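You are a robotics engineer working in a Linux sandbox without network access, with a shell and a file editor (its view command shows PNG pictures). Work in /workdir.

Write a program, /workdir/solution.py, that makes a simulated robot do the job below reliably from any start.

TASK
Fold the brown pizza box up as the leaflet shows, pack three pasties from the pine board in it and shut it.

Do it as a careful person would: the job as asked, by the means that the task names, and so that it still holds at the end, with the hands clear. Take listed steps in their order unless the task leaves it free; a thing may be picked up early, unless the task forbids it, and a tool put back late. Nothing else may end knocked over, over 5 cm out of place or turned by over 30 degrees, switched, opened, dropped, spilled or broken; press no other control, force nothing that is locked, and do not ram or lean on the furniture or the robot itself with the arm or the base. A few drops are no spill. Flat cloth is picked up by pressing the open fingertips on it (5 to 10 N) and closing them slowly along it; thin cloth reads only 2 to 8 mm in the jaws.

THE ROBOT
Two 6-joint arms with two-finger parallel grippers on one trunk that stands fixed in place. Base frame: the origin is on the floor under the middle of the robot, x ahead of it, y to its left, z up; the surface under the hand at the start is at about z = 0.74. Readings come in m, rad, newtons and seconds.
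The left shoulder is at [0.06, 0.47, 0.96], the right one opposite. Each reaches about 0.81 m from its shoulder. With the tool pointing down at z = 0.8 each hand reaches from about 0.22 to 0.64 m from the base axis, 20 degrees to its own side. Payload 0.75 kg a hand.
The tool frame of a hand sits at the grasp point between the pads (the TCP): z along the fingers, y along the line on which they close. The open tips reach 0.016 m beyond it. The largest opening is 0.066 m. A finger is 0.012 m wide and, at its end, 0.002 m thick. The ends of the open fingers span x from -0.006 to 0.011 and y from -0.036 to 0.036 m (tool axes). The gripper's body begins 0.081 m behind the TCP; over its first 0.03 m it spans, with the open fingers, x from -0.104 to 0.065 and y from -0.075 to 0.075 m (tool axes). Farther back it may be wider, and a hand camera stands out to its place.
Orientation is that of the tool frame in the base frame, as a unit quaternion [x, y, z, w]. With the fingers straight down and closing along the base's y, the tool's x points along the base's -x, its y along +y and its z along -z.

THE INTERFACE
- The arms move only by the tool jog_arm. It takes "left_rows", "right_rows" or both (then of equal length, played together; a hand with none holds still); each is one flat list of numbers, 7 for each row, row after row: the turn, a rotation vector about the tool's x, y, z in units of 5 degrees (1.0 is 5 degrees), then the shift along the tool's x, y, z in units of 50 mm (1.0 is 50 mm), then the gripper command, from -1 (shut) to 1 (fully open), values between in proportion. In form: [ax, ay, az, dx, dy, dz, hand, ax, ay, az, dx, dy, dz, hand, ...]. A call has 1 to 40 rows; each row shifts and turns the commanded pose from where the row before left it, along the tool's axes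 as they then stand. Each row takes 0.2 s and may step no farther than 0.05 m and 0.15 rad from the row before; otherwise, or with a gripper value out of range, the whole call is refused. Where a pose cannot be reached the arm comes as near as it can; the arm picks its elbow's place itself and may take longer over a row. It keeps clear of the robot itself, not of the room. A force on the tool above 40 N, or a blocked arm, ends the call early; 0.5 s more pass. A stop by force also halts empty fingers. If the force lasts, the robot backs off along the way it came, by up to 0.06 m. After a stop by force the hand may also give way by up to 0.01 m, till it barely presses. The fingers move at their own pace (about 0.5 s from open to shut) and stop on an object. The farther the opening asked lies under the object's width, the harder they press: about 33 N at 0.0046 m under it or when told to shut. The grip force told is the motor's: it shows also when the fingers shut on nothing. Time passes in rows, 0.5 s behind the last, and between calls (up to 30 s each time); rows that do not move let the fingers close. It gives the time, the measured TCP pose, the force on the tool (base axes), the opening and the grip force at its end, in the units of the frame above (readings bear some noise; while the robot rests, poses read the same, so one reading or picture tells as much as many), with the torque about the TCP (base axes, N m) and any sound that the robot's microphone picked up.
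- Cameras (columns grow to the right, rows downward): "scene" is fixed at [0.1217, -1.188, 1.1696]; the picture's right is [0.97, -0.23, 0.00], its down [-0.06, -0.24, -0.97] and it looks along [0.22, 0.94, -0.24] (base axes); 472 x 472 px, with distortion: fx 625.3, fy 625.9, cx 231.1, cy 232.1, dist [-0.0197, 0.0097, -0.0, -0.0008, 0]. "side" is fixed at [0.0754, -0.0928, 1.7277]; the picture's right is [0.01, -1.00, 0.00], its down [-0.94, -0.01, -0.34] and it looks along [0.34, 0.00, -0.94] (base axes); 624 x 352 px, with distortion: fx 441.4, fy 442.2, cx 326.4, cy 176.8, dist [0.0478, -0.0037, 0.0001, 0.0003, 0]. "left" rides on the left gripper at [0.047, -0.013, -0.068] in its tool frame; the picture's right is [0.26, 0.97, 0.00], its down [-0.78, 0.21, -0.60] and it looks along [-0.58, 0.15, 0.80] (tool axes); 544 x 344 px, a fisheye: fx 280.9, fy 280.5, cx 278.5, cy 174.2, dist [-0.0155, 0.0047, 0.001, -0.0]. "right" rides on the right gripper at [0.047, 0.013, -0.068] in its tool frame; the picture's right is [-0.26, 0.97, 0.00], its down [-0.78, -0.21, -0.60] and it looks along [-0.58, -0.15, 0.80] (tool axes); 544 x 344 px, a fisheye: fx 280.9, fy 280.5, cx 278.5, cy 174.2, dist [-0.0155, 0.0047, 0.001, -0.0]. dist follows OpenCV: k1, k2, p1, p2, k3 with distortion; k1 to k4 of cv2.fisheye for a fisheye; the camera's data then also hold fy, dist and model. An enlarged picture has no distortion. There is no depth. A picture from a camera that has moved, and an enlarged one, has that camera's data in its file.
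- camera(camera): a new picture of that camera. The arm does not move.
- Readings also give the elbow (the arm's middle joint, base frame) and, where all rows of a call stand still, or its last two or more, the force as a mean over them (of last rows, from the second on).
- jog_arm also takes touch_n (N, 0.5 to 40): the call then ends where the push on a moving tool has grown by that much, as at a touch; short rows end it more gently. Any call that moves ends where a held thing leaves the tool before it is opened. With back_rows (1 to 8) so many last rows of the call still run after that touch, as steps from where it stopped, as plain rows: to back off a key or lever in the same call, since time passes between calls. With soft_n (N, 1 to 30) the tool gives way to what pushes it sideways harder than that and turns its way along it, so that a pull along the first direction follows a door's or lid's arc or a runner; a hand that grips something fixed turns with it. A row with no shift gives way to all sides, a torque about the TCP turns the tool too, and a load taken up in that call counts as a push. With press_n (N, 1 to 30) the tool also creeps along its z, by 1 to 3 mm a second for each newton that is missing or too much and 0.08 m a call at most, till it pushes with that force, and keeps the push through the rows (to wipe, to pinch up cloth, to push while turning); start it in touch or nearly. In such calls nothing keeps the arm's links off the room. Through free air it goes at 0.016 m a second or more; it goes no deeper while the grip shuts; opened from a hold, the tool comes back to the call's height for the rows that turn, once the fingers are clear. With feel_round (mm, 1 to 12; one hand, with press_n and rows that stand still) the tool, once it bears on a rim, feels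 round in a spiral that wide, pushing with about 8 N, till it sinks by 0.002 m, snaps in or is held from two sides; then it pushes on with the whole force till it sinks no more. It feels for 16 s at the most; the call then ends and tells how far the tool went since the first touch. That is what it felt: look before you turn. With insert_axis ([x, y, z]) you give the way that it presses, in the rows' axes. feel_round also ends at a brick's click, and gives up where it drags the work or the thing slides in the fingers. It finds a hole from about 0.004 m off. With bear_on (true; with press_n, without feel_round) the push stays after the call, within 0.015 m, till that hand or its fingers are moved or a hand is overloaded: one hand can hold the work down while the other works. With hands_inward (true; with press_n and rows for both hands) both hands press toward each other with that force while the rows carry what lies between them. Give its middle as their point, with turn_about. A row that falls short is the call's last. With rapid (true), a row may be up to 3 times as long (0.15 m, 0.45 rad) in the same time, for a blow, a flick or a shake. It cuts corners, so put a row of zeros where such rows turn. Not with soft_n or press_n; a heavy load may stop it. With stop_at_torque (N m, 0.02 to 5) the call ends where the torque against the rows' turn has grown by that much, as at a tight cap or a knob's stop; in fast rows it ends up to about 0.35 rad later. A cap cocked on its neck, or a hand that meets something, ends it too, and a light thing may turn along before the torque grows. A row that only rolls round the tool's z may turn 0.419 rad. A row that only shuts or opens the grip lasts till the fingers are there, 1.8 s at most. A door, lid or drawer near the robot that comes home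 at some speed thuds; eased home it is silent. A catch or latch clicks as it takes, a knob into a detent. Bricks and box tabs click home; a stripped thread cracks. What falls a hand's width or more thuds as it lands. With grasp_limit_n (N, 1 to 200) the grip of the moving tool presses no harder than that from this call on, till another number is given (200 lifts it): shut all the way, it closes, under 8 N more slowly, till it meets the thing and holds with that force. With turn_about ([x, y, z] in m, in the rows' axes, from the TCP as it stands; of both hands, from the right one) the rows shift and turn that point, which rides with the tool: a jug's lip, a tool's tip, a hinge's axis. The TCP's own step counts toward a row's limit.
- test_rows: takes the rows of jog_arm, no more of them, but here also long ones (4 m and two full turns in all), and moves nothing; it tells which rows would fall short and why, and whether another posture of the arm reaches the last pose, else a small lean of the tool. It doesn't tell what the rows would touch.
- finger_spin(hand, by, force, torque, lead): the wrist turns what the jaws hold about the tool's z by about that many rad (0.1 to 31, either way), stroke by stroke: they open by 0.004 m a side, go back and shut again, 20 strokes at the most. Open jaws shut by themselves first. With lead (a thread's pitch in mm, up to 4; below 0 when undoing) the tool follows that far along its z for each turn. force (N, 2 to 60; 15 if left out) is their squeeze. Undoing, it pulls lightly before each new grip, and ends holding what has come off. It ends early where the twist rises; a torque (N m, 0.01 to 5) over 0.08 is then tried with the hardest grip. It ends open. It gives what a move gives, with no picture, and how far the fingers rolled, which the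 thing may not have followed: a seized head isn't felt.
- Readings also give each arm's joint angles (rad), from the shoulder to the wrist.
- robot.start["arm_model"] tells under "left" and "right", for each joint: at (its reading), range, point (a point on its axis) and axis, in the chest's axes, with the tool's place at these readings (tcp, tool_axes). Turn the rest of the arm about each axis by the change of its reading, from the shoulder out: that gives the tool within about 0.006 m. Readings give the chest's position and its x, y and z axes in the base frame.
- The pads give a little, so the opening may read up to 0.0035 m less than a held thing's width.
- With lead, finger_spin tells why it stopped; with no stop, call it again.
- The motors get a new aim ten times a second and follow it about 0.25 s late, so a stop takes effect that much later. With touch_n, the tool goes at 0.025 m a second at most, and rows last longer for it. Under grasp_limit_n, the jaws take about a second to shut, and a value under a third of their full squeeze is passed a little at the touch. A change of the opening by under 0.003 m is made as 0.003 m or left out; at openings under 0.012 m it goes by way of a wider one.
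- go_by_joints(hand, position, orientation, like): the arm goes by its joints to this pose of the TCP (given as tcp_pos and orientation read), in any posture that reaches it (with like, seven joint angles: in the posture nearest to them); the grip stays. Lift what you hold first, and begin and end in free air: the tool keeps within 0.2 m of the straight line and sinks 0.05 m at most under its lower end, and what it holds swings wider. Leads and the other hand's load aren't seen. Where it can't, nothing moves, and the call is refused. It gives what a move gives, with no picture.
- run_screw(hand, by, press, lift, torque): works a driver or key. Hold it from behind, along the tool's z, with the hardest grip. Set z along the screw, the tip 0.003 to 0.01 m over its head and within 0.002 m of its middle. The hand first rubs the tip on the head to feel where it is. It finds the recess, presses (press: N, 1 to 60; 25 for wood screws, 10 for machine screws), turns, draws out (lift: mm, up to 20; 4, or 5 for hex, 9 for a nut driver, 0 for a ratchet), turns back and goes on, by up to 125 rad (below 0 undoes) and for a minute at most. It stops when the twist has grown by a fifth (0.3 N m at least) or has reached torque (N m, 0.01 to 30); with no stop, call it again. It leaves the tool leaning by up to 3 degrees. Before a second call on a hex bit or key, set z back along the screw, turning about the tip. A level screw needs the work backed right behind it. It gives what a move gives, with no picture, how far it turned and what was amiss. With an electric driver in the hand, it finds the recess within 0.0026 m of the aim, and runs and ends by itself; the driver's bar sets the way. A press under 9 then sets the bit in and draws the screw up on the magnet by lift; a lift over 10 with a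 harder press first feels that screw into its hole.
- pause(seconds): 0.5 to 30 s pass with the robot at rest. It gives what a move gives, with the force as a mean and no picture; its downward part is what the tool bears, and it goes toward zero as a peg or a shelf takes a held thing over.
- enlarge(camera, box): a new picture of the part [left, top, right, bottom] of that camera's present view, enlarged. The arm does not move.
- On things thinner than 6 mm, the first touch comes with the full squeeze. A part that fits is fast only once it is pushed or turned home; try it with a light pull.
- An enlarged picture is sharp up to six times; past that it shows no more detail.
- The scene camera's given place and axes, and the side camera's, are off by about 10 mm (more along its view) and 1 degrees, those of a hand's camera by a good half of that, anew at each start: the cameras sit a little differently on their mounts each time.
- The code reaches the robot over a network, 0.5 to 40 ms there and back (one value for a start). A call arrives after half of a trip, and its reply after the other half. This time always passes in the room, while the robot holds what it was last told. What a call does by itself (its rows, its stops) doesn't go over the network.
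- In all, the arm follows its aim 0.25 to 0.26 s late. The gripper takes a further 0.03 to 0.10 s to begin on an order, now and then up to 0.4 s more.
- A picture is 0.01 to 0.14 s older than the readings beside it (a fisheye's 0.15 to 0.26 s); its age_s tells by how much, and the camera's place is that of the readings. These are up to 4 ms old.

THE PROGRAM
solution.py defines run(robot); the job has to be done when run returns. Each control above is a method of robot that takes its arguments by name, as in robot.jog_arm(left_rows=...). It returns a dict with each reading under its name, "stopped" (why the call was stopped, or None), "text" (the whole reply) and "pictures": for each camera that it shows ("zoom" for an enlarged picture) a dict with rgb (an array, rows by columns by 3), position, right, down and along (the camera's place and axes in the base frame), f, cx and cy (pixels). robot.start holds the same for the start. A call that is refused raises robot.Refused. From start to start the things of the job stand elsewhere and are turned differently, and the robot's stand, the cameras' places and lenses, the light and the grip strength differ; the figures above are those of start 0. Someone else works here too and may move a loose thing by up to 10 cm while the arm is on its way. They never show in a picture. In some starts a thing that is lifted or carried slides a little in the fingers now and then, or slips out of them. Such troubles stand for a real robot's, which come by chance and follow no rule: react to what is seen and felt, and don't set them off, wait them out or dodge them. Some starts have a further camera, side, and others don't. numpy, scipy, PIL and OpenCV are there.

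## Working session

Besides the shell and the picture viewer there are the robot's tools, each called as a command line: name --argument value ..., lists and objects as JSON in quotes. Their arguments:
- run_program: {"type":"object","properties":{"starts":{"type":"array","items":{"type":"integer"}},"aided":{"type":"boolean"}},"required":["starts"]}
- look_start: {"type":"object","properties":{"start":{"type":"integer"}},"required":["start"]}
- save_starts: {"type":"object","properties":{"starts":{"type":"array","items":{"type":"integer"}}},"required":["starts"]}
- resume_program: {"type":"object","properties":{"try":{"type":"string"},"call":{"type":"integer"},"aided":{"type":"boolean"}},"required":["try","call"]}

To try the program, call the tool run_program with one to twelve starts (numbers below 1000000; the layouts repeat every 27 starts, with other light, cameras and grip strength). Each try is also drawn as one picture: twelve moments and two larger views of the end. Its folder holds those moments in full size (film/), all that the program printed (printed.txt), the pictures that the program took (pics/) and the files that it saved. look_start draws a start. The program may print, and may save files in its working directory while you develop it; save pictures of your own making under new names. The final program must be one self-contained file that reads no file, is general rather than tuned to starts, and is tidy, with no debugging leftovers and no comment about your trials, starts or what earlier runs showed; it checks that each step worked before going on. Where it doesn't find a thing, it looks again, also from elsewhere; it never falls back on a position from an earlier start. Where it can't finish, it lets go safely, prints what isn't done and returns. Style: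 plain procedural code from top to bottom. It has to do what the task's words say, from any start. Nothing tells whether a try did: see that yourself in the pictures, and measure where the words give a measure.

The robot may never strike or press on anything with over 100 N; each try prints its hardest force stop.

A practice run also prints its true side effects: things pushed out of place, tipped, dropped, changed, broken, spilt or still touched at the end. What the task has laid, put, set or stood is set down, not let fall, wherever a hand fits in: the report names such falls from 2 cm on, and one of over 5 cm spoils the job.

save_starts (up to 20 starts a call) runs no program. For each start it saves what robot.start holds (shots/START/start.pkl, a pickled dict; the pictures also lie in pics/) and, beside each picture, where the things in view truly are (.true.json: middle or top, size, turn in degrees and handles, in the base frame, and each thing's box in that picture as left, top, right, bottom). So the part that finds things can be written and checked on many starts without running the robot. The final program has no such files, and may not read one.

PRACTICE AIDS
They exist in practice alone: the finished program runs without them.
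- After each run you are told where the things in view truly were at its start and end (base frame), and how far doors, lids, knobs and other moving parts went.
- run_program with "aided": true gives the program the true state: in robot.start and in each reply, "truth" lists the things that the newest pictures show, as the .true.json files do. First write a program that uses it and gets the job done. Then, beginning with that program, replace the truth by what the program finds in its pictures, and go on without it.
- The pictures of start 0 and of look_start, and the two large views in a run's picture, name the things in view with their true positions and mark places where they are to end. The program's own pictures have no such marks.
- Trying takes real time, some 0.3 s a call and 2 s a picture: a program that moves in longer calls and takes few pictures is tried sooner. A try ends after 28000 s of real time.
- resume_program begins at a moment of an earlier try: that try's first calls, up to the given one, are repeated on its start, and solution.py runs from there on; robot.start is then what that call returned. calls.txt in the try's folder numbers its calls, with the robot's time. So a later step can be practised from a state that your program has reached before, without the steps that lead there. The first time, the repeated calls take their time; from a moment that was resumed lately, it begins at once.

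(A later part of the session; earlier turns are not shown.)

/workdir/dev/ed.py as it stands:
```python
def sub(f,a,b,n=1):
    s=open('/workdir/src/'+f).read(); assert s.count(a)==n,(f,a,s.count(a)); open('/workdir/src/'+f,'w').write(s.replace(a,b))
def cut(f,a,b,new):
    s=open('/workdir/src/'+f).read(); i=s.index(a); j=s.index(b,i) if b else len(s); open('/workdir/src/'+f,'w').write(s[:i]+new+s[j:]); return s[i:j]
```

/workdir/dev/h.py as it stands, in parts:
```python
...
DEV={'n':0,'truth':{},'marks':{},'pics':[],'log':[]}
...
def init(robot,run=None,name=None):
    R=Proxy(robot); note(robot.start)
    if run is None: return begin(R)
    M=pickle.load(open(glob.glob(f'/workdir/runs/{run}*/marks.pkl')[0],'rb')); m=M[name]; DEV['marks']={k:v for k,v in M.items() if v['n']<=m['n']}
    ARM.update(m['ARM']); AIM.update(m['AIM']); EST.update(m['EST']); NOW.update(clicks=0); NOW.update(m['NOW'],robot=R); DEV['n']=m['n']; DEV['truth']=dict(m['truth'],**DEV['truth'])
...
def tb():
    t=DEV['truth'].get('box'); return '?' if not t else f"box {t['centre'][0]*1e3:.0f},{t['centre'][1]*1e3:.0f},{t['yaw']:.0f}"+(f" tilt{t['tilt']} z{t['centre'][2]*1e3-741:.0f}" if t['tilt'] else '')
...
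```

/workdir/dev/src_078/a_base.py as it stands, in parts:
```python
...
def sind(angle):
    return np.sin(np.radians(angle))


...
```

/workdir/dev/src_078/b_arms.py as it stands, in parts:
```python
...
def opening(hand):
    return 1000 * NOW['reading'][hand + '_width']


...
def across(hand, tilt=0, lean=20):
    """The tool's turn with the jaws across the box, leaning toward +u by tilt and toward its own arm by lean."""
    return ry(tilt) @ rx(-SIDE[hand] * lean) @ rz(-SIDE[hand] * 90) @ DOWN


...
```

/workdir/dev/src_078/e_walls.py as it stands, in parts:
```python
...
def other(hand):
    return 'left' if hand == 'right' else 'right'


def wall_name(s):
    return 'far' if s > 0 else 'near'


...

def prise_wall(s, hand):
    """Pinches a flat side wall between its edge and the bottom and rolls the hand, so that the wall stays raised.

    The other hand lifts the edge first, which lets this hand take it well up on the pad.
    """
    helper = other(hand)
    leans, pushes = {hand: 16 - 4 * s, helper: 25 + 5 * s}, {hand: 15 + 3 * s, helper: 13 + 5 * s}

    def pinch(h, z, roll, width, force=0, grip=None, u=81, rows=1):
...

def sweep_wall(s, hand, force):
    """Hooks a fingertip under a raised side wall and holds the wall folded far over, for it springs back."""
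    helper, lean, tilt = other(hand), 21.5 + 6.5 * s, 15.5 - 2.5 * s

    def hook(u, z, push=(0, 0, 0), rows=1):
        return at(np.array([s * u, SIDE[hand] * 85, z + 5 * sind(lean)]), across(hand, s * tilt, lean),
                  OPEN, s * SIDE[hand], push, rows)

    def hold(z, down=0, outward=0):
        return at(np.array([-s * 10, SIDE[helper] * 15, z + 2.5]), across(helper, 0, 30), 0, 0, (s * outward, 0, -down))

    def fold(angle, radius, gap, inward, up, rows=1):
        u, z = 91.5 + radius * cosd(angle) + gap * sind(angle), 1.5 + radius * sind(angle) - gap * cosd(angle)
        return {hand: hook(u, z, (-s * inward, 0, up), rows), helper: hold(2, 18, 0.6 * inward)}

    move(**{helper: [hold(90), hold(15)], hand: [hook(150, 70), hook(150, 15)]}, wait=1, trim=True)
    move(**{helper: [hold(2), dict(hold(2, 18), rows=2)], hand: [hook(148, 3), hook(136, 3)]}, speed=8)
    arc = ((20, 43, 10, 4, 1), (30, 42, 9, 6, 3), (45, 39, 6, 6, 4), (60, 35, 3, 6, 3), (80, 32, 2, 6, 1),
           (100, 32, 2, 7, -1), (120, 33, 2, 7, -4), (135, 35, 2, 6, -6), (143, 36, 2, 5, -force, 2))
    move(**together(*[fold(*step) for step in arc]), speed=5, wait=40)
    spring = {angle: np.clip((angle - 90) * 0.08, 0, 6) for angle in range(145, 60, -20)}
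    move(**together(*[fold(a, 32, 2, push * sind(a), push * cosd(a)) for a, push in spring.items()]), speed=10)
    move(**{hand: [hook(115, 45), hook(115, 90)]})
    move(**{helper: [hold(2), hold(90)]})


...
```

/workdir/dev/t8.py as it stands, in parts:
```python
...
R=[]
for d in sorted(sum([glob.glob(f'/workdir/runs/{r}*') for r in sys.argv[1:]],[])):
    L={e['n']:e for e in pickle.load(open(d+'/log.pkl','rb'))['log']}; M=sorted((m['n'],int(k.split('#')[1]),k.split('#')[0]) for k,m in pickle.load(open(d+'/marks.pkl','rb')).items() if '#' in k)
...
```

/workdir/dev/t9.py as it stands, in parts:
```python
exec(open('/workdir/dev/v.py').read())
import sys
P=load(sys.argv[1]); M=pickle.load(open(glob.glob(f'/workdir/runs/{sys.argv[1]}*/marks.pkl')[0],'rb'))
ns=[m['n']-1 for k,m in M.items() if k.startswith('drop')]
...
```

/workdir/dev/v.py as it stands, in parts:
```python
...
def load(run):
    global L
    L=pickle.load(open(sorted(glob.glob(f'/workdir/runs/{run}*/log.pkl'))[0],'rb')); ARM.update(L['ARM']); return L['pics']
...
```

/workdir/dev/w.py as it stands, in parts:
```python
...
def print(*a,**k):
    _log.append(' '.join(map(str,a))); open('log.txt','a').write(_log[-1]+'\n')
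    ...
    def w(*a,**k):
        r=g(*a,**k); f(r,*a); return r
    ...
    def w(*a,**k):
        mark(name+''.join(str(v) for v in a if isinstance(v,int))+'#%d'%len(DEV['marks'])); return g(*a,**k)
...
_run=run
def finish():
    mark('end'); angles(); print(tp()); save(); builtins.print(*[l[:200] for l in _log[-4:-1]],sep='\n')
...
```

run_program --starts '[232]' --aided true

```text
start 232: the program ran to its end; ended at 158 s after 101 calls; force stops 0; side effects: none; picture: runs/079_start232/film.png
truly, at the start (base frame, m): brown pizza box middle [0.376, 0.008, 0.741], turned -22.0 degrees; pasty middle [0.373, -0.308, 0.764], turned -85.0 degrees; brown pizza box inside top [0.377, 0.01, 0.743], turned -22.0 degrees; pasty middle [0.533, -0.311, 0.764], turned -88.0 degrees; pasty middle [0.453, -0.31, 0.764], turned -96.0 degrees; brown pizza box left side middle [0.269, 0.052, 0.741], turned to 0.0 degrees (shut 90.0, open 0.0); brown pizza box left front ear middle [0.223, -0.062, 0.741], turned to -0.0 degrees (shut 90.0, open 0.0); brown pizza box front wall middle [0.331, -0.104, 0.741], turned to -0.0 degrees (shut 90.0, open 0.0); brown pizza box wall top middle [0.32, -0.129, 0.741], turned to -0.0 degrees (shut 90.0, open 0.0); brown pizza box inner wall middle [0.31, -0.154, 0.741], turned to 0.0 degrees (shut 90.0, open 0.0); brown pizza box left back ear middle [0.314, 0.163, 0.741], turned to 0.0 degrees (shut 90.0, open 0.0); brown pizza box back wall middle [0.421, 0.12, 0.741], turned to -0.0 degrees (shut 90.0, open 0.0); brown pizza box right side middle [0.483, -0.035, 0.741], turned to 0.0 degrees (shut 90.0, open 0.0); brown pizza box right front ear middle [0.437, -0.149, 0.741], turned to -0.0 degrees (shut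 90.0, open 0.0); pine board middle [0.453, -0.31, 0.746], turned -91.0 degrees; brown pizza box right back ear middle [0.528, 0.076, 0.741], turned to 0.0 degrees (shut 90.0, open 0.0)
truly, at the end (base frame, m): brown pizza box middle [0.392, 0.017, 0.741], turned 0.0 degrees; pasty middle [0.373, -0.308, 0.764], turned -85.0 degrees; brown pizza box inside top [0.392, 0.019, 0.743], turned 0.0 degrees; pasty middle [0.533, -0.311, 0.764], turned -88.0 degrees; pasty middle [0.453, -0.31, 0.764], turned -96.0 degrees; brown pizza box left front ear middle [0.295, -0.105, 0.765], turned to -8.1 degrees (shut 90.0, open 0.0); brown pizza box left back ear middle [0.294, 0.137, 0.765], turned to -8.2 degrees (shut 90.0, open 0.0); brown pizza box inner wall middle [0.393, -0.158, 0.742], turned to -0.0 degrees (shut 90.0, open 0.0); brown pizza box wall top middle [0.392, -0.131, 0.742], turned to -0.0 degrees (shut 90.0, open 0.0); brown pizza box back wall middle [0.391, 0.138, 0.741], turned to 0.0 degrees (shut 90.0, open 0.0); brown pizza box front wall middle [0.392, -0.103, 0.742], turned to 0.2 degrees (shut 90.0, open 0.0); brown pizza box lid middle [0.39, 0.254, 0.741], turned to -0.0 degrees (shut 90.0, open 0.0); brown pizza box left lid wing middle [0.284, 0.256, 0.742], turned to 0.5 degrees (shut 90.0, open 0.0); brown pizza box right back ear middle [0.506, 0.138, 0.746], turned to 0.2 degrees (shut 90.0, open 0.0); brown pizza box right front ear middle [0.507, -0.104, 0.746], turned to 0.1 degrees (shut 90.0, open 0.0); brown pizza box right lid wing middle [0.496, 0.257, 0.742], turned to 0.3 degrees (shut 90.0, open 0.0)
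truly, parts that move: brown pizza box left side turns from 90 (shut) to 0 (open) degrees: 0 at the start, 0 to 143.8 on the way, 84.9 at the end; brown pizza box left front ear turns from 90 (shut) to 0 (open) degrees: -0 at the start, -21.2 to 0.1 on the way, -8.1 at the end; brown pizza box front wall turns from 90 (shut) to 0 (open) degrees: -0 at the start, -0 to 0.2 on the way, 0.2 at the end; brown pizza box wall top turns from 90 (shut) to 0 (open) degrees: -0 at the start, -0 to -0 on the way, -0 at the end; brown pizza box inner wall turns from 90 (shut) to 0 (open) degrees: 0 at the start, 0 to 0 on the way, -0 at the end; brown pizza box left back ear turns from 90 (shut) to 0 (open) degrees: 0 at the start, -21.3 to 0.2 on the way, -8.2 at the end; brown pizza box back wall turns from 90 (shut) to 0 (open) degrees: -0 at the start, -0 to 0.3 on the way, 0 at the end; brown pizza box right side turns from 90 (shut) to 0 (open) degrees: 0 at the start, 0 to 32.4 on the way, 10.7 at the end
Traceback (most recent call last):
  File "<string>", line 35, in run
  File "solution.py", line 17, in run
    init(robot); survey(); fold_sides()
                           ~~~~~~~~~~^^
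[end: call 101, 158 s]
   true ne=85 nfe=-8 nbe=-8 fa=11 box 392,17,0 est 393.7,19.0,0.4
```

```bash
cd /workdir && cut -c1-260 runs/079_start232/log.txt | grep -v '^  File\|^    ' 
```

```text
[survey#0: call 0, 0 s]
   true  box 376,8,-22 est 377.4,9.0,-22.3
[fold_sides#1: call 15, 14 s]
   true  box 412,21,-11 est 414.0,22.8,-10.7
   true  box 434,19,-3 est 435.6,20.6,-2.9
   true  box 437,17,-1 est 439.4,19.1,-1.2
   slid 33 box 437,17,-1 est 439.4,19.1,-1.2 []
[prise_wall-1#2: call 33, 40 s]
   mv 34 l: in[-81.3, 76.2, 23.6] out[-147.2, 75.6, 20.1] w66.0 g0 F[1, -1, 2] r: in[-82.0, -75.4, 16.6] out[-147.9, -75.6, 14.1] w66.0 g0 F[1, 1, 2] 0.3 box 437,17,-1
   mv 35 l: in[-81.4, 73.1, 5.0] out[-147.3, 73.3, 2.5] w66.0 g0 F[-6, 6, 20] r: in[-80.8, -73.8, 4.2] out[-146.8, -73.5, 1.3] w66.0 g0 F[-3, -6, 17] 0.3 box 439,16,-1
   mv 36 l: in[-82.4, 72.7, 5.0] out[-139.0, 73.2, 2.7] w56.6 g8 F[-5, 7, 20] r: in[-80.8, -73.8, 4.1] out[-146.7, -73.6, 1.3] w66.0 g0 F[-3, -6, 18] 0.3 box 439,16,-1
   mv 37 l: in[-81.8, 72.6, 4.9] out[-137.7, 73.2, 10.8] w56.2 g10 F[-8, 8, 20] r: in[-80.7, -73.8, 3.6] out[-146.0, -74.2, 3.0] w65.3 g0 F[-4, -5, 19] 10.4 box 439,16,-1
   mv 38 l: in[-81.8, 72.5, 4.9] out[-137.7, 73.3, 10.8] w56.2 g9 F[-8, 9, 19] r: in[-81.3, -74.1, 3.8] out[-136.6, -75.1, 3.0] w55.3 g12 F[-4, -5, 16] 10.4 box 439,16,-1
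   mv 39 l: in[-81.2, 72.3, 4.9] out[-138.6, 73.2, 11.1] w57.7 g0 F[-6, 7, 19] r: in[-81.3, -74.1, 3.7] out[-136.5, -75.1, 3.1] w55.2 g11 F[-2, -4, 17] 10.3 box 439,15,-1
   mv 40 l: in[-81.1, 72.3, 4.8] out[-138.4, 73.2, 11.0] w57.6 g0 F[-7, 7, 19] r: in[-83.6, -73.6, 3.9] out[-134.4, -75.2, 13.7] w51.8 g9 F[-8, -9, 18] 23.6 box 439,15,-1
   mv 41 l: in[-80.8, 72.4, 4.8] out[-138.1, 73.2, 11.0] w57.6 g0 F[-6, 7, 20] r: in[-88.3, -73.3, 4.1] out[-130.4, -74.6, 23.3] w46.3 g6 F[-8, -9, 17] 36.0 box 439,15,-1
   mv 42 l: in[-80.6, 72.7, 5.0] out[-138.0, 73.6, 11.2] w57.7 g0 F[-4, 7, 18] r: in[-89.0, -73.2, 4.5] out[-123.7, -74.0, 31.9] w44.3 g10 F[-8, -9, 20] 48.7 box 439,15,-1
   mv 43 l: in[-80.4, 72.4, 5.2] out[-138.0, 73.3, 11.4] w57.9 g0 F[-6, 5, 18] r: in[-82.1, -71.0, 60.9] out[-148.0, -70.9, 61.0] w65.9 g0 F[4, 6, -3] 21.7 box 440,15,-1
   mv 44 l: in[-80.0, 69.9, 58.5] out[-146.0, 69.7, 59.0] w66.0 g0 F[5, -5, -3] r: in[-81.5, -71.3, 61.0] out[-147.4, -71.2, 60.9] w65.9 g0 F[4, 6, -2] 21.7 box 440,15,-1
   true ne=22 box 440,15,-1 est 442.1,16.6,-1.4
   slid 47 box 440,15,-1 est 442.1,16.6,-1.4 []
[sweep_wall-19#3: call 47, 61 s]
   true ne=85 nfe=-8 nbe=-8 box 441,14,-1 est 442.9,15.3,-1.0
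   grip the near side wall 2.0
   true ne=85 nfe=-8 nbe=-8 box 392,19,0 est 394.1,20.4,0.0
[prise_wall1#4: call 65, 100 s]
   mv 66 l: in[77.1, 70.5, 12.0] out[143.1, 70.9, 9.0] w66.0 g0 F[1, -1, 3] r: in[77.0, -75.2, 17.2] out[142.8, -75.1, 13.5] w65.9 g0 F[-6, -4, 2] 0.3 box 392,19,0
   mv 67 l: in[78.4, 71.6, 4.2] out[143.6, 71.6, 1.0] w65.3 g0 F[-2, 1, 11] r: in[82.4, -72.1, 3.6] out[147.9, -72.1, 1.4] w65.6 g0 F[-8, -4, 22] 0.3 box 393,19,0
   mv 68 l: in[78.5, 71.6, 4.1] out[143.5, 71.6, 1.2] w65.0 g0 F[-3, 2, 13] r: in[83.4, -72.4, 3.9] out[139.7, -72.0, 2.2] w56.3 g9 F[5, 5, 13] 0.7 box 393,19,0
   mv 69 l: in[78.5, 70.4, 3.9] out[143.9, 70.5, 4.2] w65.4 g0 F[6, -6, 13] r: in[88.7, -74.9, 4.1] out[132.8, -74.4, 9.4] w44.4 g0 F[6, 3, 13] 0.2 box 392,19,0
   mv 70 l: in[84.2, 70.7, 3.8] out[126.7, 70.1, 3.9] w42.5 g2 F[2, -3, 10] r: in[88.8, -75.1, 4.1] out[132.5, -74.5, 9.6] w44.1 g0 F[7, 5, 13] 0.0 box 392,19,-1
   mv 71 l: in[84.1, 70.7, 3.7] out[126.6, 70.1, 3.8] w42.5 g2 F[1, -2, 12] r: in[88.0, -75.4, 4.4] out[134.0, -74.5, 10.2] w46.4 g0 F[-4, -4, 7] 0.0 box 392,19,-1
   mv 72 l: in[79.7, 73.5, 4.1] out[119.2, 73.5, 12.0] w40.2 g0 F[10, -9, 6] r: in[87.3, -74.9, 4.5] out[133.7, -74.1, 10.1] w46.7 g0 F[-5, -3, 6] 0.1 box 391,19,0
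   mv 73 l: in[77.2, 75.1, 4.6] out[113.5, 75.5, 21.2] w39.9 g0 F[7, -7, 7] r: in[87.3, -74.8, 4.5] out[133.7, -74.0, 10.1] w46.8 g0 F[-4, -3, 7] 0.1 box 391,19,0
   mv 74 l: in[76.5, 74.6, 5.4] out[107.8, 75.1, 29.7] w39.6 g0 F[5, -2, 7] r: in[87.2, -74.8, 4.4] out[133.8, -74.0, 10.1] w46.9 g0 F[-4, -4, 7] 0.1 box 391,19,0
   mv 75 l: in[84.0, 72.0, 62.7] out[149.5, 72.0, 63.0] w65.5 g0 F[-9, 7, 1] r: in[87.2, -74.8, 4.3] out[133.8, -74.0, 10.1] w47.0 g0 F[-3, -2, 7] 0.1 box 391,19,0
   mv 76 l: in[83.7, 71.1, 63.1] out[149.2, 71.2, 63.2] w65.5 g0 F[-10, 7, 0] r: in[86.0, -67.7, 63.8] out[152.0, -67.7, 64.6] w66.0 g0 F[-9, -5, 1] 0.1 box 391,19,0
   true ne=85 nfe=-8 nbe=-8 box 391,19,0 est 392.5,20.8,-0.3
[prise_wall1#5: call 79, 122 s]
   mv 80 l: in[76.1, 70.3, 9.5] out[141.5, 70.4, 5.9] w65.5 g0 F[-8, 6, 2] r: in[81.2, -75.0, 17.1] out[147.2, -75.2, 14.3] w66.0 g0 F[2, 1, 2] 0.1 box 391,19,0
   mv 81 l: in[81.9, 70.7, 3.3] out[147.8, 70.8, 1.0] w65.9 g1 F[7, -4, 12] r: in[82.8, -75.3, 3.6] out[147.6, -75.1, 1.3] w64.8 g0 F[-3, -2, 28] 0.1 box 391,19,0
   mv 82 l: in[81.7, 70.7, 3.5] out[147.6, 70.9, 1.2] w65.9 g1 F[5, -4, 11] r: in[83.7, -75.5, 3.7] out[139.8, -75.2, 2.1] w56.2 g9 F[11, 8, 13] 0.4 box 391,19,0
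   mv 83 l: in[80.1, 71.6, 3.9] out[144.9, 71.4, 4.9] w64.8 g0 F[9, -9, 10] r: in[84.9, -77.4, 4.4] out[135.9, -76.8, 10.5] w51.3 g9 F[10, 8, 12] 9.7 box 389,19,-1
   mv 84 l: in[83.1, 72.4, 3.7] out[134.2, 72.0, 4.7] w51.1 g12 F[10, -8, 10] r: in[85.4, -77.9, 4.2] out[132.5, -76.8, 10.1] w47.5 g7 F[4, 4, 14] 9.5 box 386,18,0
   mv 85 l: in[86.2, 73.2, 3.8] out[132.4, 72.9, 4.6] w46.2 g8 F[7, -6, 8] r: in[83.5, -79.2, 4.1] out[133.6, -78.5, 9.7] w50.4 g0 F[4, 3, 10] 9.1 box 384,18,0
   mv 86 l: in[80.5, 74.8, 4.3] out[125.4, 75.6, 13.4] w45.9 g7 F[10, -9, 6] r: in[82.8, -77.5, 4.3] out[132.6, -76.9, 9.9] w50.2 g0 F[2, 2, 8] 19.6 box 381,17,2
   mv 87 l: in[77.6, 75.1, 4.9] out[118.9, 76.2, 23.6] w45.3 g6 F[9, -8, 6] r: in[82.5, -77.1, 4.2] out[132.2, -76.5, 9.9] w50.1 g0 F[1, 1, 8] 32.4 box 380,16,3
   mv 88 l: in[76.9, 77.3, 4.8] out[109.0, 77.8, 29.5] w40.5 g0 F[6, -4, 7] r: in[82.2, -77.1, 4.1] out[131.9, -76.5, 9.8] w50.1 g0 F[2, 1, 9] 10.7 box 379,15,3
   mv 89 l: in[86.2, 71.9, 62.2] out[152.1, 71.9, 63.3] w66.0 g0 F[-9, 7, 1] r: in[82.1, -77.2, 4.2] out[131.9, -76.6, 9.8] w50.2 g0 F[0, 2, 9] 10.7 box 379,15,3
   mv 90 l: in[85.4, 71.0, 63.5] out[151.4, 71.0, 64.2] w66.0 g0 F[-9, 6, 1] r: in[80.9, -73.7, 57.6] out[146.9, -73.6, 57.8] w66.0 g0 F[-8, -6, 1] 10.7 box 379,16,3
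   true ne=85 nfe=-8 nbe=-8 fa=11 box 379,16,3 est 381.1,17.1,3.0
   grip the near side wall 2.1
   true ne=85 nfe=-8 nbe=-8 fa=11 box 392,17,0 est 393.7,19.0,0.4
Traceback (most recent call last):
SystemError: enough

[end: call 101, 158 s]
   true ne=85 nfe=-8 nbe=-8 fa=11 box 392,17,0 est 393.7,19.0,0.4
[(373, -308, 764, -85, 0), (533, -311, 764, -88, 0), (453, -310, 764, -96, 0)]
```

```bash
cd /workdir && ls -d runs/0[6-7]* | sed 's/_start.*//' | uniq -c; cat dev/v.py; for r in 066 067 068 069 070 074; do echo $r $(grep -c 'prise_wall-1#' runs/$r*/log.txt 2>/dev/null| sed 's/.*start//;s/.log.txt//' | tr '\n' ' ') '|' $(grep -c 'prise_wall1#' runs/$r*/log.txt 2>/dev/null| sed 's/.*start//;s/.log.txt//' | tr '\n' ' '); done
```

```text
      1 runs/060
      1 runs/061
      4 runs/062
      1 runs/063
      1 runs/064
      4 runs/065
      2 runs/066
      8 runs/067
      1 runs/068
      1 runs/069
      1 runs/070
      1 runs/071
      1 runs/072
     12 runs/073
      4 runs/074
      1 runs/075
      1 runs/076
      1 runs/077
     12 runs/078
      1 runs/079
# offline replay of logged pictures
exec(open('/workdir/dev/h.py').read())
def load(run):
    global L
    L=pickle.load(open(sorted(glob.glob(f'/workdir/runs/{run}*/log.pkl'))[0],'rb')); ARM.update(L['ARM']); return L['pics']
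class Cam:
    def __init__(s,e): s.e=e
    def camera(s,camera): return dict(pictures={camera:s.e['pic']})
def replay(e,est=True):
    NOW.update(robot=Cam(e),reading=e['reading'])
    if est: EST.update(copy.deepcopy(e['EST']))
    return snapshot(e['hand'])
def overlay(p,scale=2,wire=False):
    im=cv2.resize((255*(p['rgb'][...,::-1]/255.)**(1/1.3)).astype(np.uint8),None,fx=scale,fy=scale,interpolation=cv2.INTER_CUBIC)
    view,frames=viewpoint(p,EST['x'])[0],panel_frames(EST['x'])
    if wire:
        for q in project(p,view,placed(frames,EDGE_POINTS+[0,0,1.5],EDGE_OWNERS)): cv2.circle(im,tuple(np.int32((q+.5)*scale)),1,(255,0,0),-1)
    flat,own,px,nr=silhouette(p,view,frames); off,found=card_edges(p,px,nr,3)
    wrong=(sample(p['table'],px-4*nr)>0.7)|(sample(p['card'],px+4*nr)>0.7)
    for q,f,w in zip(px,found,wrong): cv2.circle(im,tuple(np.int32((q+.5)*scale)),2,(0,0,255) if w else (0,255,0) if f else (0,255,255),-1)
    return im
def show(ims,cols=2): cv2.imwrite('/workdir/t.png',np.vstack([np.hstack(ims[i:i+cols]+[ims[0]*0]*(cols-len(ims[i:i+cols]))) for i in range(0,len(ims),cols)]))
066 |
067 10:1 11:1 13:1 14:1 15:1 16:1 17:1 18:1 | 10:1 11:1 13:1 14:1 15:2 16:1 17:1 18:1
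068 0 | 0
069 0 | 0
070 0 | 0
074 1:1 127:1 22:1 23:1 | 1:1 127:1 22:1 23:1
```

```bash
cd /workdir && cat > dev/pr.py <<'E'
# prise statistics: pr.py runs...
import sys
exec(open('/workdir/dev/v.py').read())
for d in [d for r in sys.argv[1:] for d in sorted(glob.glob(f'/workdir/runs/{r}*'))]:
    if not os.path.exists(d+'/marks.pkl'): continue
    M=pickle.load(open(d+'/marks.pkl','rb')); L=pickle.load(open(d+'/log.pkl','rb')); ARM.update(L['ARM']); G={e['n']:e for e in L['log']}
    for k,m in M.items():
        if not k.startswith('prise_wall'): continue
        s=-1 if k.startswith('prise_wall-') else 1; hand='left' if s>0 else 'right'; helper=other(hand); EST.update(m['EST']); n=m['n']
        if n+9 not in G: continue
        def f(i,h):
            NOW['reading']=G[n+i]['r']; a,b=tip(h,-s*SIDE[h]),tip(h,s*SIDE[h]); F=NOW['reading'][h+'_force']
            return f"{s*a[0]:.0f}/{a[2]:.1f} {s*b[0]:.0f}/{b[2]:.1f} x{s*F[0]:.0f} z{F[2]:.0f}"
        t=lambda i:G[n+i]['truth'].get(wall_name(s),-1)
        print(d[-12:].replace('_start',':')[-7:],s,'H',f(2,helper),'|',f(3,helper),'|',f(4,helper),f'a{t(4):.0f}','M',f(4,hand),'|',f(5,hand),'|',*[f'{t(i):.0f}' for i in (7,8,9)])
E
python dev/pr.py 062 065 067 074 077 079 | sort -k2,2n -s
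```

```text
s/062:1 -1 H 81/4.4 147/1.8 x3 z22 | 81/4.4 139/2.0 x5 z21 | 81/4.4 138/10.3 x7 z20 a10 M 82/2.8 147/2.6 x6 z18 | 82/2.6 139/2.1 x6 z19 | 24 37 50
s/062:2 -1 H 81/6.3 147/3.6 x6 z31 | 85/5.8 143/3.5 x3 z17 | 84/5.8 141/12.0 x9 z23 a11 M 81/3.3 147/3.4 x7 z20 | 81/3.4 138/3.2 x6 z20 | 24 36 50
s/062:4 -1 H 81/4.4 147/1.6 x4 z24 | 84/4.2 142/1.6 x8 z23 | 84/4.0 139/9.8 x9 z22 a10 M 81/3.8 146/3.5 x6 z21 | 81/3.9 137/3.4 x8 z23 | 24 36 49
s/062:5 -1 H 81/5.3 147/2.8 x9 z28 | 82/5.2 142/2.9 x8 z26 | 81/5.0 138/11.0 x11 z24 a10 M 81/3.6 147/3.8 x7 z21 | 82/3.6 138/3.4 x8 z21 | 25 40 50
s/065:1 -1 H 82/4.3 147/1.9 x6 z26 | 82/4.3 138/2.1 x5 z23 | 82/4.6 137/10.3 x7 z20 a10 M 82/2.5 147/2.6 x6 z19 | 82/2.4 138/2.1 x5 z19 | 23 36 49
s/065:5 -1 H 83/5.3 149/2.9 x11 z29 | 84/5.0 148/2.7 x14 z33 | 83/5.1 128/9.3 x5 z19 a0 M 79/3.8 145/3.2 x5 z18 | 80/3.8 139/3.3 x6 z20 | 0 0 0
s/065:5 -1 H 81/4.6 147/2.1 x3 z23 | 83/4.3 142/2.1 x9 z25 | 82/4.2 140/10.6 x10 z21 a11 M 81/3.5 147/3.6 x6 z20 | 82/3.4 138/3.4 x6 z21 | 24 36 50
s/065:6 -1 H 82/4.2 148/1.6 x10 z28 | 82/4.1 139/1.7 x9 z27 | 81/4.1 138/9.8 x9 z23 a10 M 81/4.6 146/4.2 x4 z20 | 82/4.7 138/4.1 x7 z21 | 24 37 50
s/065:7 -1 H 80/4.2 146/1.6 x6 z26 | 81/3.9 137/1.5 x6 z25 | 80/4.0 136/10.0 x8 z23 a11 M 82/3.1 147/3.3 x6 z18 | 83/2.9 137/3.0 x2 z18 | 23 36 49
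/067:10 -1 H 83/3.6 148/0.9 x7 z24 | 83/3.8 137/1.4 x4 z23 | 83/3.4 136/9.2 x6 z19 a10 M 79/4.0 145/3.3 x2 z16 | 80/3.9 137/3.2 x2 z15 | 23 36 50
/067:11 -1 H 82/4.2 148/1.5 x4 z20 | 84/4.0 141/1.4 x2 z20 | 85/4.0 139/9.3 x7 z19 a10 M 82/3.3 147/3.6 x6 z19 | 82/3.5 138/3.4 x7 z18 | 23 35 49
/067:13 -1 H 81/4.3 147/1.4 x4 z23 | 84/4.2 144/1.8 x8 z24 | 83/4.0 137/9.7 x9 z24 a10 M 82/2.5 146/2.3 x4 z18 | 82/2.5 138/2.2 x5 z17 | 22 35 49
/067:14 -1 H 81/3.3 147/0.7 x2 z17 | 82/3.4 140/1.1 x3 z19 | 82/3.3 139/9.4 x3 z17 a11 M 81/5.5 146/4.0 x2 z14 | 82/5.5 140/4.2 x3 z15 | 24 36 50
/067:15 -1 H 81/4.2 147/1.5 x3 z23 | 82/4.1 140/1.7 x4 z22 | 82/3.9 139/9.8 x7 z20 a10 M 82/2.7 147/2.5 x7 z20 | 83/2.6 137/2.4 x3 z19 | 23 35 49
/067:16 -1 H 82/5.1 148/2.6 x5 z27 | 84/5.0 141/2.5 x8 z25 | 83/4.6 139/10.5 x11 z24 a10 M 82/3.4 147/3.2 x6 z20 | 82/3.3 138/2.9 x5 z20 | 24 36 50
/067:17 -1 H 83/4.5 148/2.1 x8 z22 | 83/4.6 138/2.6 x6 z22 | 83/4.6 137/10.4 x7 z20 a10 M 83/3.2 148/3.5 x7 z18 | 83/3.1 138/3.2 x7 z21 | 23 35 49
/067:18 -1 H 82/4.1 148/1.6 x6 z24 | 84/3.8 139/1.6 x7 z22 | 83/4.1 137/10.0 x8 z23 a10 M 81/3.1 147/2.3 x3 z14 | 84/2.9 137/2.2 x4 z15 | 22 35 49
s/074:1 -1 H 80/4.5 146/2.0 x6 z21 | 80/4.5 138/2.2 x8 z20 | 80/4.7 137/11.0 x8 z18 a11 M 81/2.6 146/2.7 x6 z19 | 81/2.4 138/2.1 x6 z20 | 24 37 50
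074:127 -1 H 81/4.9 147/2.0 x4 z19 | 84/4.6 141/2.1 x9 z21 | 83/4.4 139/10.2 x7 z17 a10 M 80/4.8 146/4.2 x4 z19 | 81/4.5 137/4.1 x6 z20 | 23 36 49
/074:22 -1 H 80/3.9 146/1.3 x3 z21 | 81/3.5 139/1.3 x6 z18 | 81/3.7 138/10.0 x8 z17 a11 M 79/3.2 145/2.6 x2 z15 | 80/3.2 137/2.6 x5 z18 | 24 36 49
/074:23 -1 H 83/3.2 148/0.5 x4 z18 | 83/3.1 138/0.6 x5 z19 | 83/3.4 137/8.9 x5 z14 a10 M 81/3.2 146/2.7 x7 z19 | 81/3.0 138/2.5 x7 z20 | 24 36 49
079:232 -1 H 81/5.0 147/2.5 x6 z20 | 82/5.0 139/2.7 x5 z20 | 82/4.9 138/10.8 x8 z20 a10 M 81/3.6 146/3.0 x4 z19 | 81/3.8 137/3.0 x4 z16 | 24 36 49
s/062:1 1 H 83/4.0 148/1.8 x-7 z24 | 83/3.9 139/2.1 x8 z12 | 83/4.4 138/10.6 x8 z12 a10 M 81/3.3 145/3.9 x11 z11 | 83/3.4 137/4.0 x11 z10 | 21 35 48
s/062:2 1 H 81/3.6 147/1.2 x-0 z24 | 81/3.8 138/1.8 x1 z14 | 80/4.0 137/10.4 x9 z10 a10 M 78/4.0 143/4.3 x8 z13 | 79/4.2 138/4.5 x10 z14 | 22 34 47
s/062:4 1 H 82/4.5 147/2.4 x-5 z22 | 82/4.6 140/3.1 x6 z12 | 81/4.7 138/10.5 x10 z9 a10 M 79/3.0 144/3.6 x9 z9 | 82/2.9 133/3.6 x3 z11 | 20 34 48
s/062:5 1 H 83/4.1 149/1.9 x-7 z22 | 83/4.3 139/2.5 x6 z13 | 83/4.6 138/10.8 x9 z11 a10 M 78/4.0 143/5.0 x3 z14 | 78/4.0 138/4.9 x11 z13 | 23 33 47
s/065:1 1 H 84/3.8 149/1.7 x7 z17 | 83/3.9 137/2.2 x11 z10 | 81/3.9 135/9.7 x10 z10 a10 M 80/3.4 144/3.9 x12 z10 | 82/3.6 136/4.3 x5 z11 | 21 35 47
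s/065:5 1 H 84/3.9 149/1.7 x1 z22 | 83/4.1 139/2.5 x4 z12 | 83/4.4 138/10.5 x10 z11 a10 M 79/3.4 144/4.2 x11 z10 | 79/3.3 138/4.3 x8 z12 | 21 33 46
s/065:6 1 H 84/4.6 150/2.6 x5 z20 | 83/4.5 139/3.0 x6 z11 | 82/4.6 137/10.8 x10 z10 a10 M 78/3.5 143/3.6 x8 z12 | 78/3.6 138/4.4 x7 z13 | 20 33 46
s/065:7 1 H 81/3.5 147/1.1 x-3 z19 | 81/3.8 139/1.9 x9 z12 | 79/3.8 136/10.0 x10 z10 a10 M 80/4.2 145/4.7 x10 z12 | 80/4.1 138/5.0 x10 z11 | 6 6 6
s/065:7 1 H 82/3.5 147/1.4 x9 z20 | 81/3.7 137/1.9 x9 z12 | 80/4.0 134/10.2 x9 z11 a16 M 80/3.8 145/4.4 x8 z9 | 82/4.3 137/4.9 x8 z10 | 27 41 54
/067:10 1 H 82/4.7 148/2.4 x3 z18 | 81/4.5 137/2.8 x9 z11 | 80/4.9 135/11.3 x11 z10 a10 M 79/3.6 144/3.9 x9 z11 | 81/3.6 136/4.1 x8 z10 | 19 32 45
/067:11 1 H 83/4.7 149/2.4 x-4 z23 | 82/4.4 138/2.4 x5 z13 | 81/4.8 137/11.1 x11 z11 a10 M 78/3.7 143/4.3 x4 z14 | 78/3.6 138/4.2 x8 z13 | 23 32 45
/067:13 1 H 82/3.8 148/1.7 x2 z22 | 81/3.8 138/2.1 x8 z12 | 81/4.2 134/10.5 x7 z9 a10 M 79/3.4 144/4.0 x6 z12 | 78/3.3 136/3.8 x9 z12 | 21 34 46
/067:14 1 H 82/4.5 148/2.5 x5 z23 | 82/4.9 139/3.6 x8 z13 | 81/4.9 137/11.6 x7 z12 a10 M 78/2.5 142/2.7 x2 z10 | 83/2.6 129/2.6 x5 z10 | 21 35 47
/067:15 1 H 82/4.2 147/2.0 x3 z19 | 81/4.4 138/3.3 x5 z10 | 81/4.5 135/11.0 x9 z10 a10 M 79/3.0 144/3.3 x11 z11 | 81/3.4 134/3.8 x9 z12 | 19 30 11
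/067:15 1 H 84/3.8 150/2.0 x4 z24 | 85/4.3 139/3.5 x7 z10 | 87/4.8 136/11.5 x9 z10 a21 M 78/3.2 144/3.5 x9 z10 | 83/3.4 133/4.0 x5 z7 | 32 46 58
/067:16 1 H 79/3.4 145/1.1 x1 z23 | 79/3.7 137/1.7 x10 z11 | 78/3.8 135/10.2 x11 z10 a10 M 79/3.5 144/3.7 x10 z12 | 80/3.7 135/4.1 x11 z12 | 22 33 45
/067:17 1 H 82/5.1 148/2.8 x-8 z23 | 83/5.0 139/3.4 x5 z14 | 82/5.1 138/11.3 x11 z10 a10 M 78/4.0 143/3.9 x11 z12 | 79/3.5 138/3.8 x10 z10 | 20 32 43
/067:18 1 H 82/3.0 148/0.7 x-3 z26 | 82/3.2 139/1.4 x7 z14 | 81/3.7 137/9.9 x8 z13 a10 M 79/3.2 144/3.5 x3 z11 | 79/3.1 138/3.8 x9 z12 | 20 34 47
s/074:1 1 H 84/3.6 150/1.5 x-3 z21 | 84/3.8 138/2.2 x8 z12 | 84/4.1 137/10.2 x8 z12 a10 M 77/3.4 143/3.3 x8 z14 | 78/3.4 139/3.5 x9 z13 | 21 33 46
074:127 1 H 82/4.5 147/2.2 x3 z23 | 83/4.8 139/3.3 x9 z13 | 82/4.7 138/11.3 x9 z13 a11 M 80/3.7 145/4.4 x9 z10 | 80/3.7 138/4.5 x5 z9 | 20 33 45
/074:22 1 H 83/4.9 148/2.8 x-5 z22 | 83/4.6 140/2.5 x4 z12 | 83/5.1 139/10.9 x7 z12 a10 M 79/3.1 144/3.3 x9 z11 | 78/3.2 138/3.5 x6 z10 | 19 32 46
/074:23 1 H 82/3.9 147/1.7 x2 z23 | 82/4.2 139/2.3 x9 z12 | 81/4.3 137/10.7 x11 z11 a11 M 77/3.3 143/3.1 x11 z12 | 77/3.7 139/3.6 x11 z11 | 23 34 47
079:232 1 H 82/3.6 148/1.4 x-8 z22 | 83/3.9 140/2.2 x5 z13 | 89/4.1 133/9.4 x6 z13 a0 M 78/3.9 144/4.2 x6 z13 | 84/3.8 127/3.9 x2 z10 | 0 0 0
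079:232 1 H 83/3.6 148/1.3 x-3 z28 | 84/3.7 140/2.1 x11 z13 | 85/4.4 136/10.5 x10 z12 a10 M 80/3.9 145/4.9 x9 z10 | 83/3.7 134/4.7 x10 z10 | 20 32 11
```

```bash
cd /workdir && python - <<'E'
exec(open('dev/ed.py').read())
cut('e_walls.py','def prise_wall(s, hand):','def sweep_wall(','''def prise_wall(s, hand, firmer):
    """Pinches a flat side wall between its edge and the bottom and rolls the hand, so that the wall stays raised.

    The other hand lifts the edge first, which lets this hand take it well up on the pad. The inner fingertips hold
    by friction alone, and a hand that rolls toward the robot bears on them less, so it is told to push harder.
    """
    helper = other(hand)
    leans, touch, push = {hand: 16 - 4 * s, helper: 25 + 5 * s}, 13 + 5 * s, 18 + 6 * s + firmer

    def pinch(h, z, roll, width, force=0, grip=None, u=81, rows=1):
        waypoint = at(np.array([s * u, SIDE[h] * 72, z + 5 * sind(leans[h]) + roll / 12]), across(h, -s * roll, leans[h]),
                      width, -s * SIDE[h], (0, 0, -force), rows)
        return dict(waypoint, w=grip or width)

    move(**{h: [pinch(h, 70, -2.5, 64), pinch(h, 15, -2.5, 64)] for h in HANDS}, wait=1, trim=True)
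    move(**{h: [pinch(h, 2, -2.5, 64), pinch(h, 2, -2.5, 64, touch if h == helper else 6, rows=2)]
            for h in HANDS}, speed=10)
    move(**{helper: [pinch(helper, 2, -2.5, 59, touch, 44)]}, wait=4, grasp_limit_n=10)
    move(**{helper: [pinch(helper, 2, roll, 59, push - 2 + 2 * s, 44) for roll in (-2, 6.5)],
            hand: [pinch(hand, 2, -2, 64, 6), pinch(hand, 2, 0, 64, push)]}, spin=2.5)
    move(**{hand: [pinch(hand, 2, 0, 57, push, 42)]}, wait=4, grasp_limit_n=13)
    eased = opening(helper) + 3
    move(**{helper: [pinch(helper, 2, 6.5, 59, touch, eased)]}, wait=1)
    u = 81
    for roll in (12, 26, 40):
        move(**{hand: [pinch(hand, 2, roll, opening(hand), push - 3, 42, u)]}, spin=3, wait=8 * (roll == 40))
        u = np.clip(s * tip(hand, -s * SIDE[hand])[0], 81, 88)
    width = opening(hand)
    move(**{hand: [pinch(hand, 2, 40, width, u=u), pinch(hand, 20, 40, width, u=u), pinch(hand, 60, 0, OPEN)]}, speed=10)
    move(**{helper: [pinch(helper, 2, 6.5, 59, 0, eased), pinch(helper, 20, 6.5, 59, 0, eased), pinch(helper, 60, 0, OPEN)],
            hand: [pinch(hand, 60, 0, OPEN)]}, grasp_limit_n=200)


''')
E
cat > dev/vb.py <<'E'
_mv=move
def move(*a,**k):
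    try: return _mv(*a,**k)
    finally:
        if DEV.get('verbose'):
            s=DEV['verbose']
            print('   mv',DEV['n'],*[f"{h[0]}: in{tip(h,-s*SIDE[h]).round(1).tolist()} out{tip(h,s*SIDE[h])[::2].round(1).tolist()} w{opening(h):.1f} g{NOW['reading'][h+'_finger_force']:.0f} F{np.array(NOW['reading'][h+'_force']).round().astype(int).tolist()}" for h in HANDS],DEV['truth'].get(wall_name(s)),tb())
_pw=prise_wall
def prise_wall(s,*a):
    DEV['verbose']=s
    try: _pw(s,*a)
    finally: DEV['verbose']=0
E
cat > solution.py <<'E'
exec(open('/workdir/dev/h.py').read()); exec(open('/workdir/dev/w.py').read()); exec(open('/workdir/dev/vb.py').read())
@guarded
def run(robot):
    init(robot,'079_start232','prise_wall1#4'); prise_wall(1,'left',0)
E
```

```text
(no output)
```

resume_program --try "079_start232" --call 65 --aided true

```text
start 232: the program ran to its end; ended at 120 s after 11 calls; force stops 0; side effects: none; picture: runs/080_start232/film.png
truly, at the start (base frame, m): brown pizza box middle [0.376, 0.008, 0.741], turned -22.0 degrees; pasty middle [0.373, -0.308, 0.764], turned -85.0 degrees; brown pizza box inside top [0.377, 0.01, 0.743], turned -22.0 degrees; pasty middle [0.533, -0.311, 0.764], turned -88.0 degrees; pasty middle [0.453, -0.31, 0.764], turned -96.0 degrees; brown pizza box left side middle [0.269, 0.052, 0.741], turned to 0.0 degrees (shut 90.0, open 0.0); brown pizza box left front ear middle [0.223, -0.062, 0.741], turned to -0.0 degrees (shut 90.0, open 0.0); brown pizza box front wall middle [0.331, -0.104, 0.741], turned to -0.0 degrees (shut 90.0, open 0.0); brown pizza box wall top middle [0.32, -0.129, 0.741], turned to -0.0 degrees (shut 90.0, open 0.0); brown pizza box inner wall middle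 [0.31, -0.154, 0.741], turned to 0.0 degrees (shut 90.0, open 0.0); brown pizza box left back ear middle [0.314, 0.163, 0.741], turned to 0.0 degrees (shut 90.0, open 0.0); brown pizza box back wall middle [0.421, 0.12, 0.741], turned to -0.0 degrees (shut 90.0, open 0.0); brown pizza box right side middle [0.483, -0.035, 0.741], turned to 0.0 degrees (shut 90.0, open 0.0); brown pizza box right front ear middle [0.437, -0.149, 0.741], turned to -0.0 degrees (shut 90.0, open 0.0); pine board middle [0.453, -0.31, 0.746], turned -91.0 degrees; brown pizza box right back ear middle [0.528, 0.076, 0.741], turned to 0.0 degrees (shut 90.0, open 0.0)
truly, at the end (base frame, m): brown pizza box middle [0.384, 0.014, 0.741], turned 5.0 degrees; pasty middle [0.373, -0.308, 0.764], turned -85.0 degrees; brown pizza box inside top [0.383, 0.016, 0.743], turned 5.0 degrees; pasty middle [0.533, -0.311, 0.764], turned -88.0 degrees; pasty middle [0.453, -0.31, 0.764], turned -96.0 degrees; brown pizza box right front ear middle [0.507, -0.098, 0.75], turned to 0.1 degrees (shut 90.0, open 0.0); brown pizza box right back ear middle [0.487, 0.144, 0.75], turned to 0.1 degrees (shut 90.0, open 0.0); brown pizza box right side middle [0.497, 0.024, 0.75], turned to 20.0 degrees (shut 90.0, open 0.0); brown pizza box front wall middle [0.394, -0.106, 0.742], turned to 0.1 degrees (shut 90.0, open 0.0); brown pizza box wall top middle [0.396, -0.133, 0.742], turned to -0.0 degrees (shut 90.0, open 0.0); brown pizza box back wall middle [0.373, 0.135, 0.742], turned to 0.0 degrees (shut 90.0, open 0.0); brown pizza box inner wall middle [0.398, -0.16, 0.742], turned to -0.0 degrees (shut 90.0, open 0.0); brown pizza box right lid wing middle [0.469, 0.262, 0.742], turned to 0.3 degrees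 (shut 90.0, open 0.0); leaflet middle [0.732, 0.014, 0.873], turned -91.0 degrees; brown pizza box lid middle [0.364, 0.25, 0.742], turned to -0.0 degrees (shut 90.0, open 0.0); brown pizza box left front ear middle [0.296, -0.116, 0.765], turned to -8.1 degrees (shut 90.0, open 0.0)
truly, parts that move: brown pizza box left side turns from 90 (shut) to 0 (open) degrees: 0 at the start, 0 to 143.8 on the way, 84.7 at the end; brown pizza box left front ear turns from 90 (shut) to 0 (open) degrees: -0 at the start, -21.2 to 0.1 on the way, -8.1 at the end; brown pizza box front wall turns from 90 (shut) to 0 (open) degrees: -0 at the start, -0 to 0.1 on the way, 0.1 at the end; brown pizza box wall top turns from 90 (shut) to 0 (open) degrees: -0 at the start, -0 to -0 on the way, -0 at the end; brown pizza box inner wall turns from 90 (shut) to 0 (open) degrees: 0 at the start, 0 to 0 on the way, -0 at the end; brown pizza box left back ear turns from 90 (shut) to 0 (open) degrees: 0 at the start, -21.3 to 0.2 on the way, -8.2 at the end; brown pizza box back wall turns from 90 (shut) to 0 (open) degrees: -0 at the start, -0 to 0.3 on the way, 0 at the end; brown pizza box right side turns from 90 (shut) to 0 (open) degrees: 0 at the start, 0 to 45.7 on the way, 20 at the end
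   mv 76 l: in[83.9, 71.0, 62.5] out[149.9, 62.8] w66.0 g0 F[-9, 7, 1] r: in[84.4, -67.2, 63.4] out[150.4, 63.7] w66.0 g0 F[-9, -6, 1] 20.0 box 384,14,5
[end: call 76, 120 s]
   true ne=85 nfe=-8 nbe=-8 fa=20 box 384,14,5 est 394.1,20.4,0.0
```

```bash
cd /workdir && cut -c1-230 $(ls -d runs/* | tail -1)/log.txt
```

```text
[prise_wall10#5: call 65, 100 s]
   mv 66 l: in[77.2, 70.5, 12.0] out[143.1, 9.0] w66.0 g0 F[2, -1, 2] r: in[78.3, -75.2, 17.7] out[144.1, 14.4] w65.9 g0 F[-5, -4, 2] 0.3 box 392,19,0
   mv 67 l: in[79.0, 70.9, 3.7] out[144.0, 0.8] w65.0 g0 F[-3, 1, 14] r: in[82.1, -72.7, 3.8] out[147.2, 1.7] w65.1 g0 F[-1, -1, 26] 0.3 box 392,19,0
   mv 68 l: in[79.0, 70.9, 3.7] out[143.9, 0.9] w64.9 g0 F[-4, 2, 14] r: in[82.8, -72.7, 4.0] out[139.2, 2.3] w56.4 g9 F[6, 5, 11] 1.0 box 392,19,0
   mv 69 l: in[78.7, 70.7, 3.6] out[143.9, 4.0] w65.2 g0 F[10, -9, 17] r: in[82.2, -72.7, 3.9] out[137.4, 10.1] w55.6 g10 F[11, 11, 17] 10.6 box 392,19,0
   mv 70 l: in[78.5, 70.9, 3.8] out[138.5, 4.4] w60.0 g12 F[10, -9, 15] r: in[83.2, -73.6, 4.0] out[137.0, 10.6] w54.2 g10 F[11, 11, 16] 11.2 box 392,19,0
   mv 71 l: in[78.4, 71.0, 3.8] out[138.4, 4.4] w60.0 g13 F[9, -8, 15] r: in[81.2, -75.0, 4.3] out[137.5, 10.8] w56.7 g0 F[2, 0, 15] 11.2 box 392,19,0
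   mv 72 l: in[82.6, 74.2, 4.5] out[128.9, 13.7] w47.2 g6 F[9, -6, 10] r: in[80.2, -73.7, 3.9] out[136.7, 10.2] w56.8 g0 F[2, 1, 14] 21.3 box 387,17,3
   mv 73 l: in[77.6, 75.2, 4.7] out[119.3, 23.4] w45.7 g8 F[12, -8, 11] r: in[79.4, -73.1, 4.0] out[135.8, 10.3] w56.7 g0 F[2, 1, 15] 33.5 box 384,14,4
   mv 74 l: in[77.4, 74.8, 5.6] out[112.8, 32.7] w44.7 g10 F[7, -5, 13] r: in[79.4, -73.0, 3.9] out[135.6, 10.1] w56.6 g0 F[1, 2, 15] 45.7 box 384,14,5
   mv 75 l: in[84.1, 71.5, 62.3] out[150.1, 62.7] w66.0 g0 F[-8, 7, 0] r: in[79.3, -73.1, 4.0] out[135.7, 10.3] w56.8 g0 F[1, 2, 15] 20.0 box 383,14,5
   mv 76 l: in[83.9, 71.0, 62.5] out[149.9, 62.8] w66.0 g0 F[-9, 7, 1] r: in[84.4, -67.2, 63.4] out[150.4, 63.7] w66.0 g0 F[-9, -6, 1] 20.0 box 384,14,5
[end: call 76, 120 s]
   true ne=85 nfe=-8 nbe=-8 fa=20 box 384,14,5 est 394.1,20.4,0.0
[(373, -308, 764, -85, 0), (533, -311, 764, -88, 0), (453, -310, 764, -96, 0)]
```

```bash
cd /workdir && python - <<'E'
exec(open('dev/ed.py').read())
sub('e_walls.py','pinch(hand, 2, 0, 57, push, 42)]}, wait=4, grasp_limit_n=13)','pinch(hand, 2, 0, 57, push, 36)]}, wait=4, grasp_limit_n=10)')
sub('e_walls.py','push - 3, 42, u)','push - 1.5 + 1.5 * s, 36, u)')
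E
sed -i 's/^def finish():/def finish():\n    if DEV.get("quiet"): mark("end"); return save()/' dev/w.py; sed -i '1i DEV["quiet"]=1' dev/vb.py
```

```text
(no output)
```

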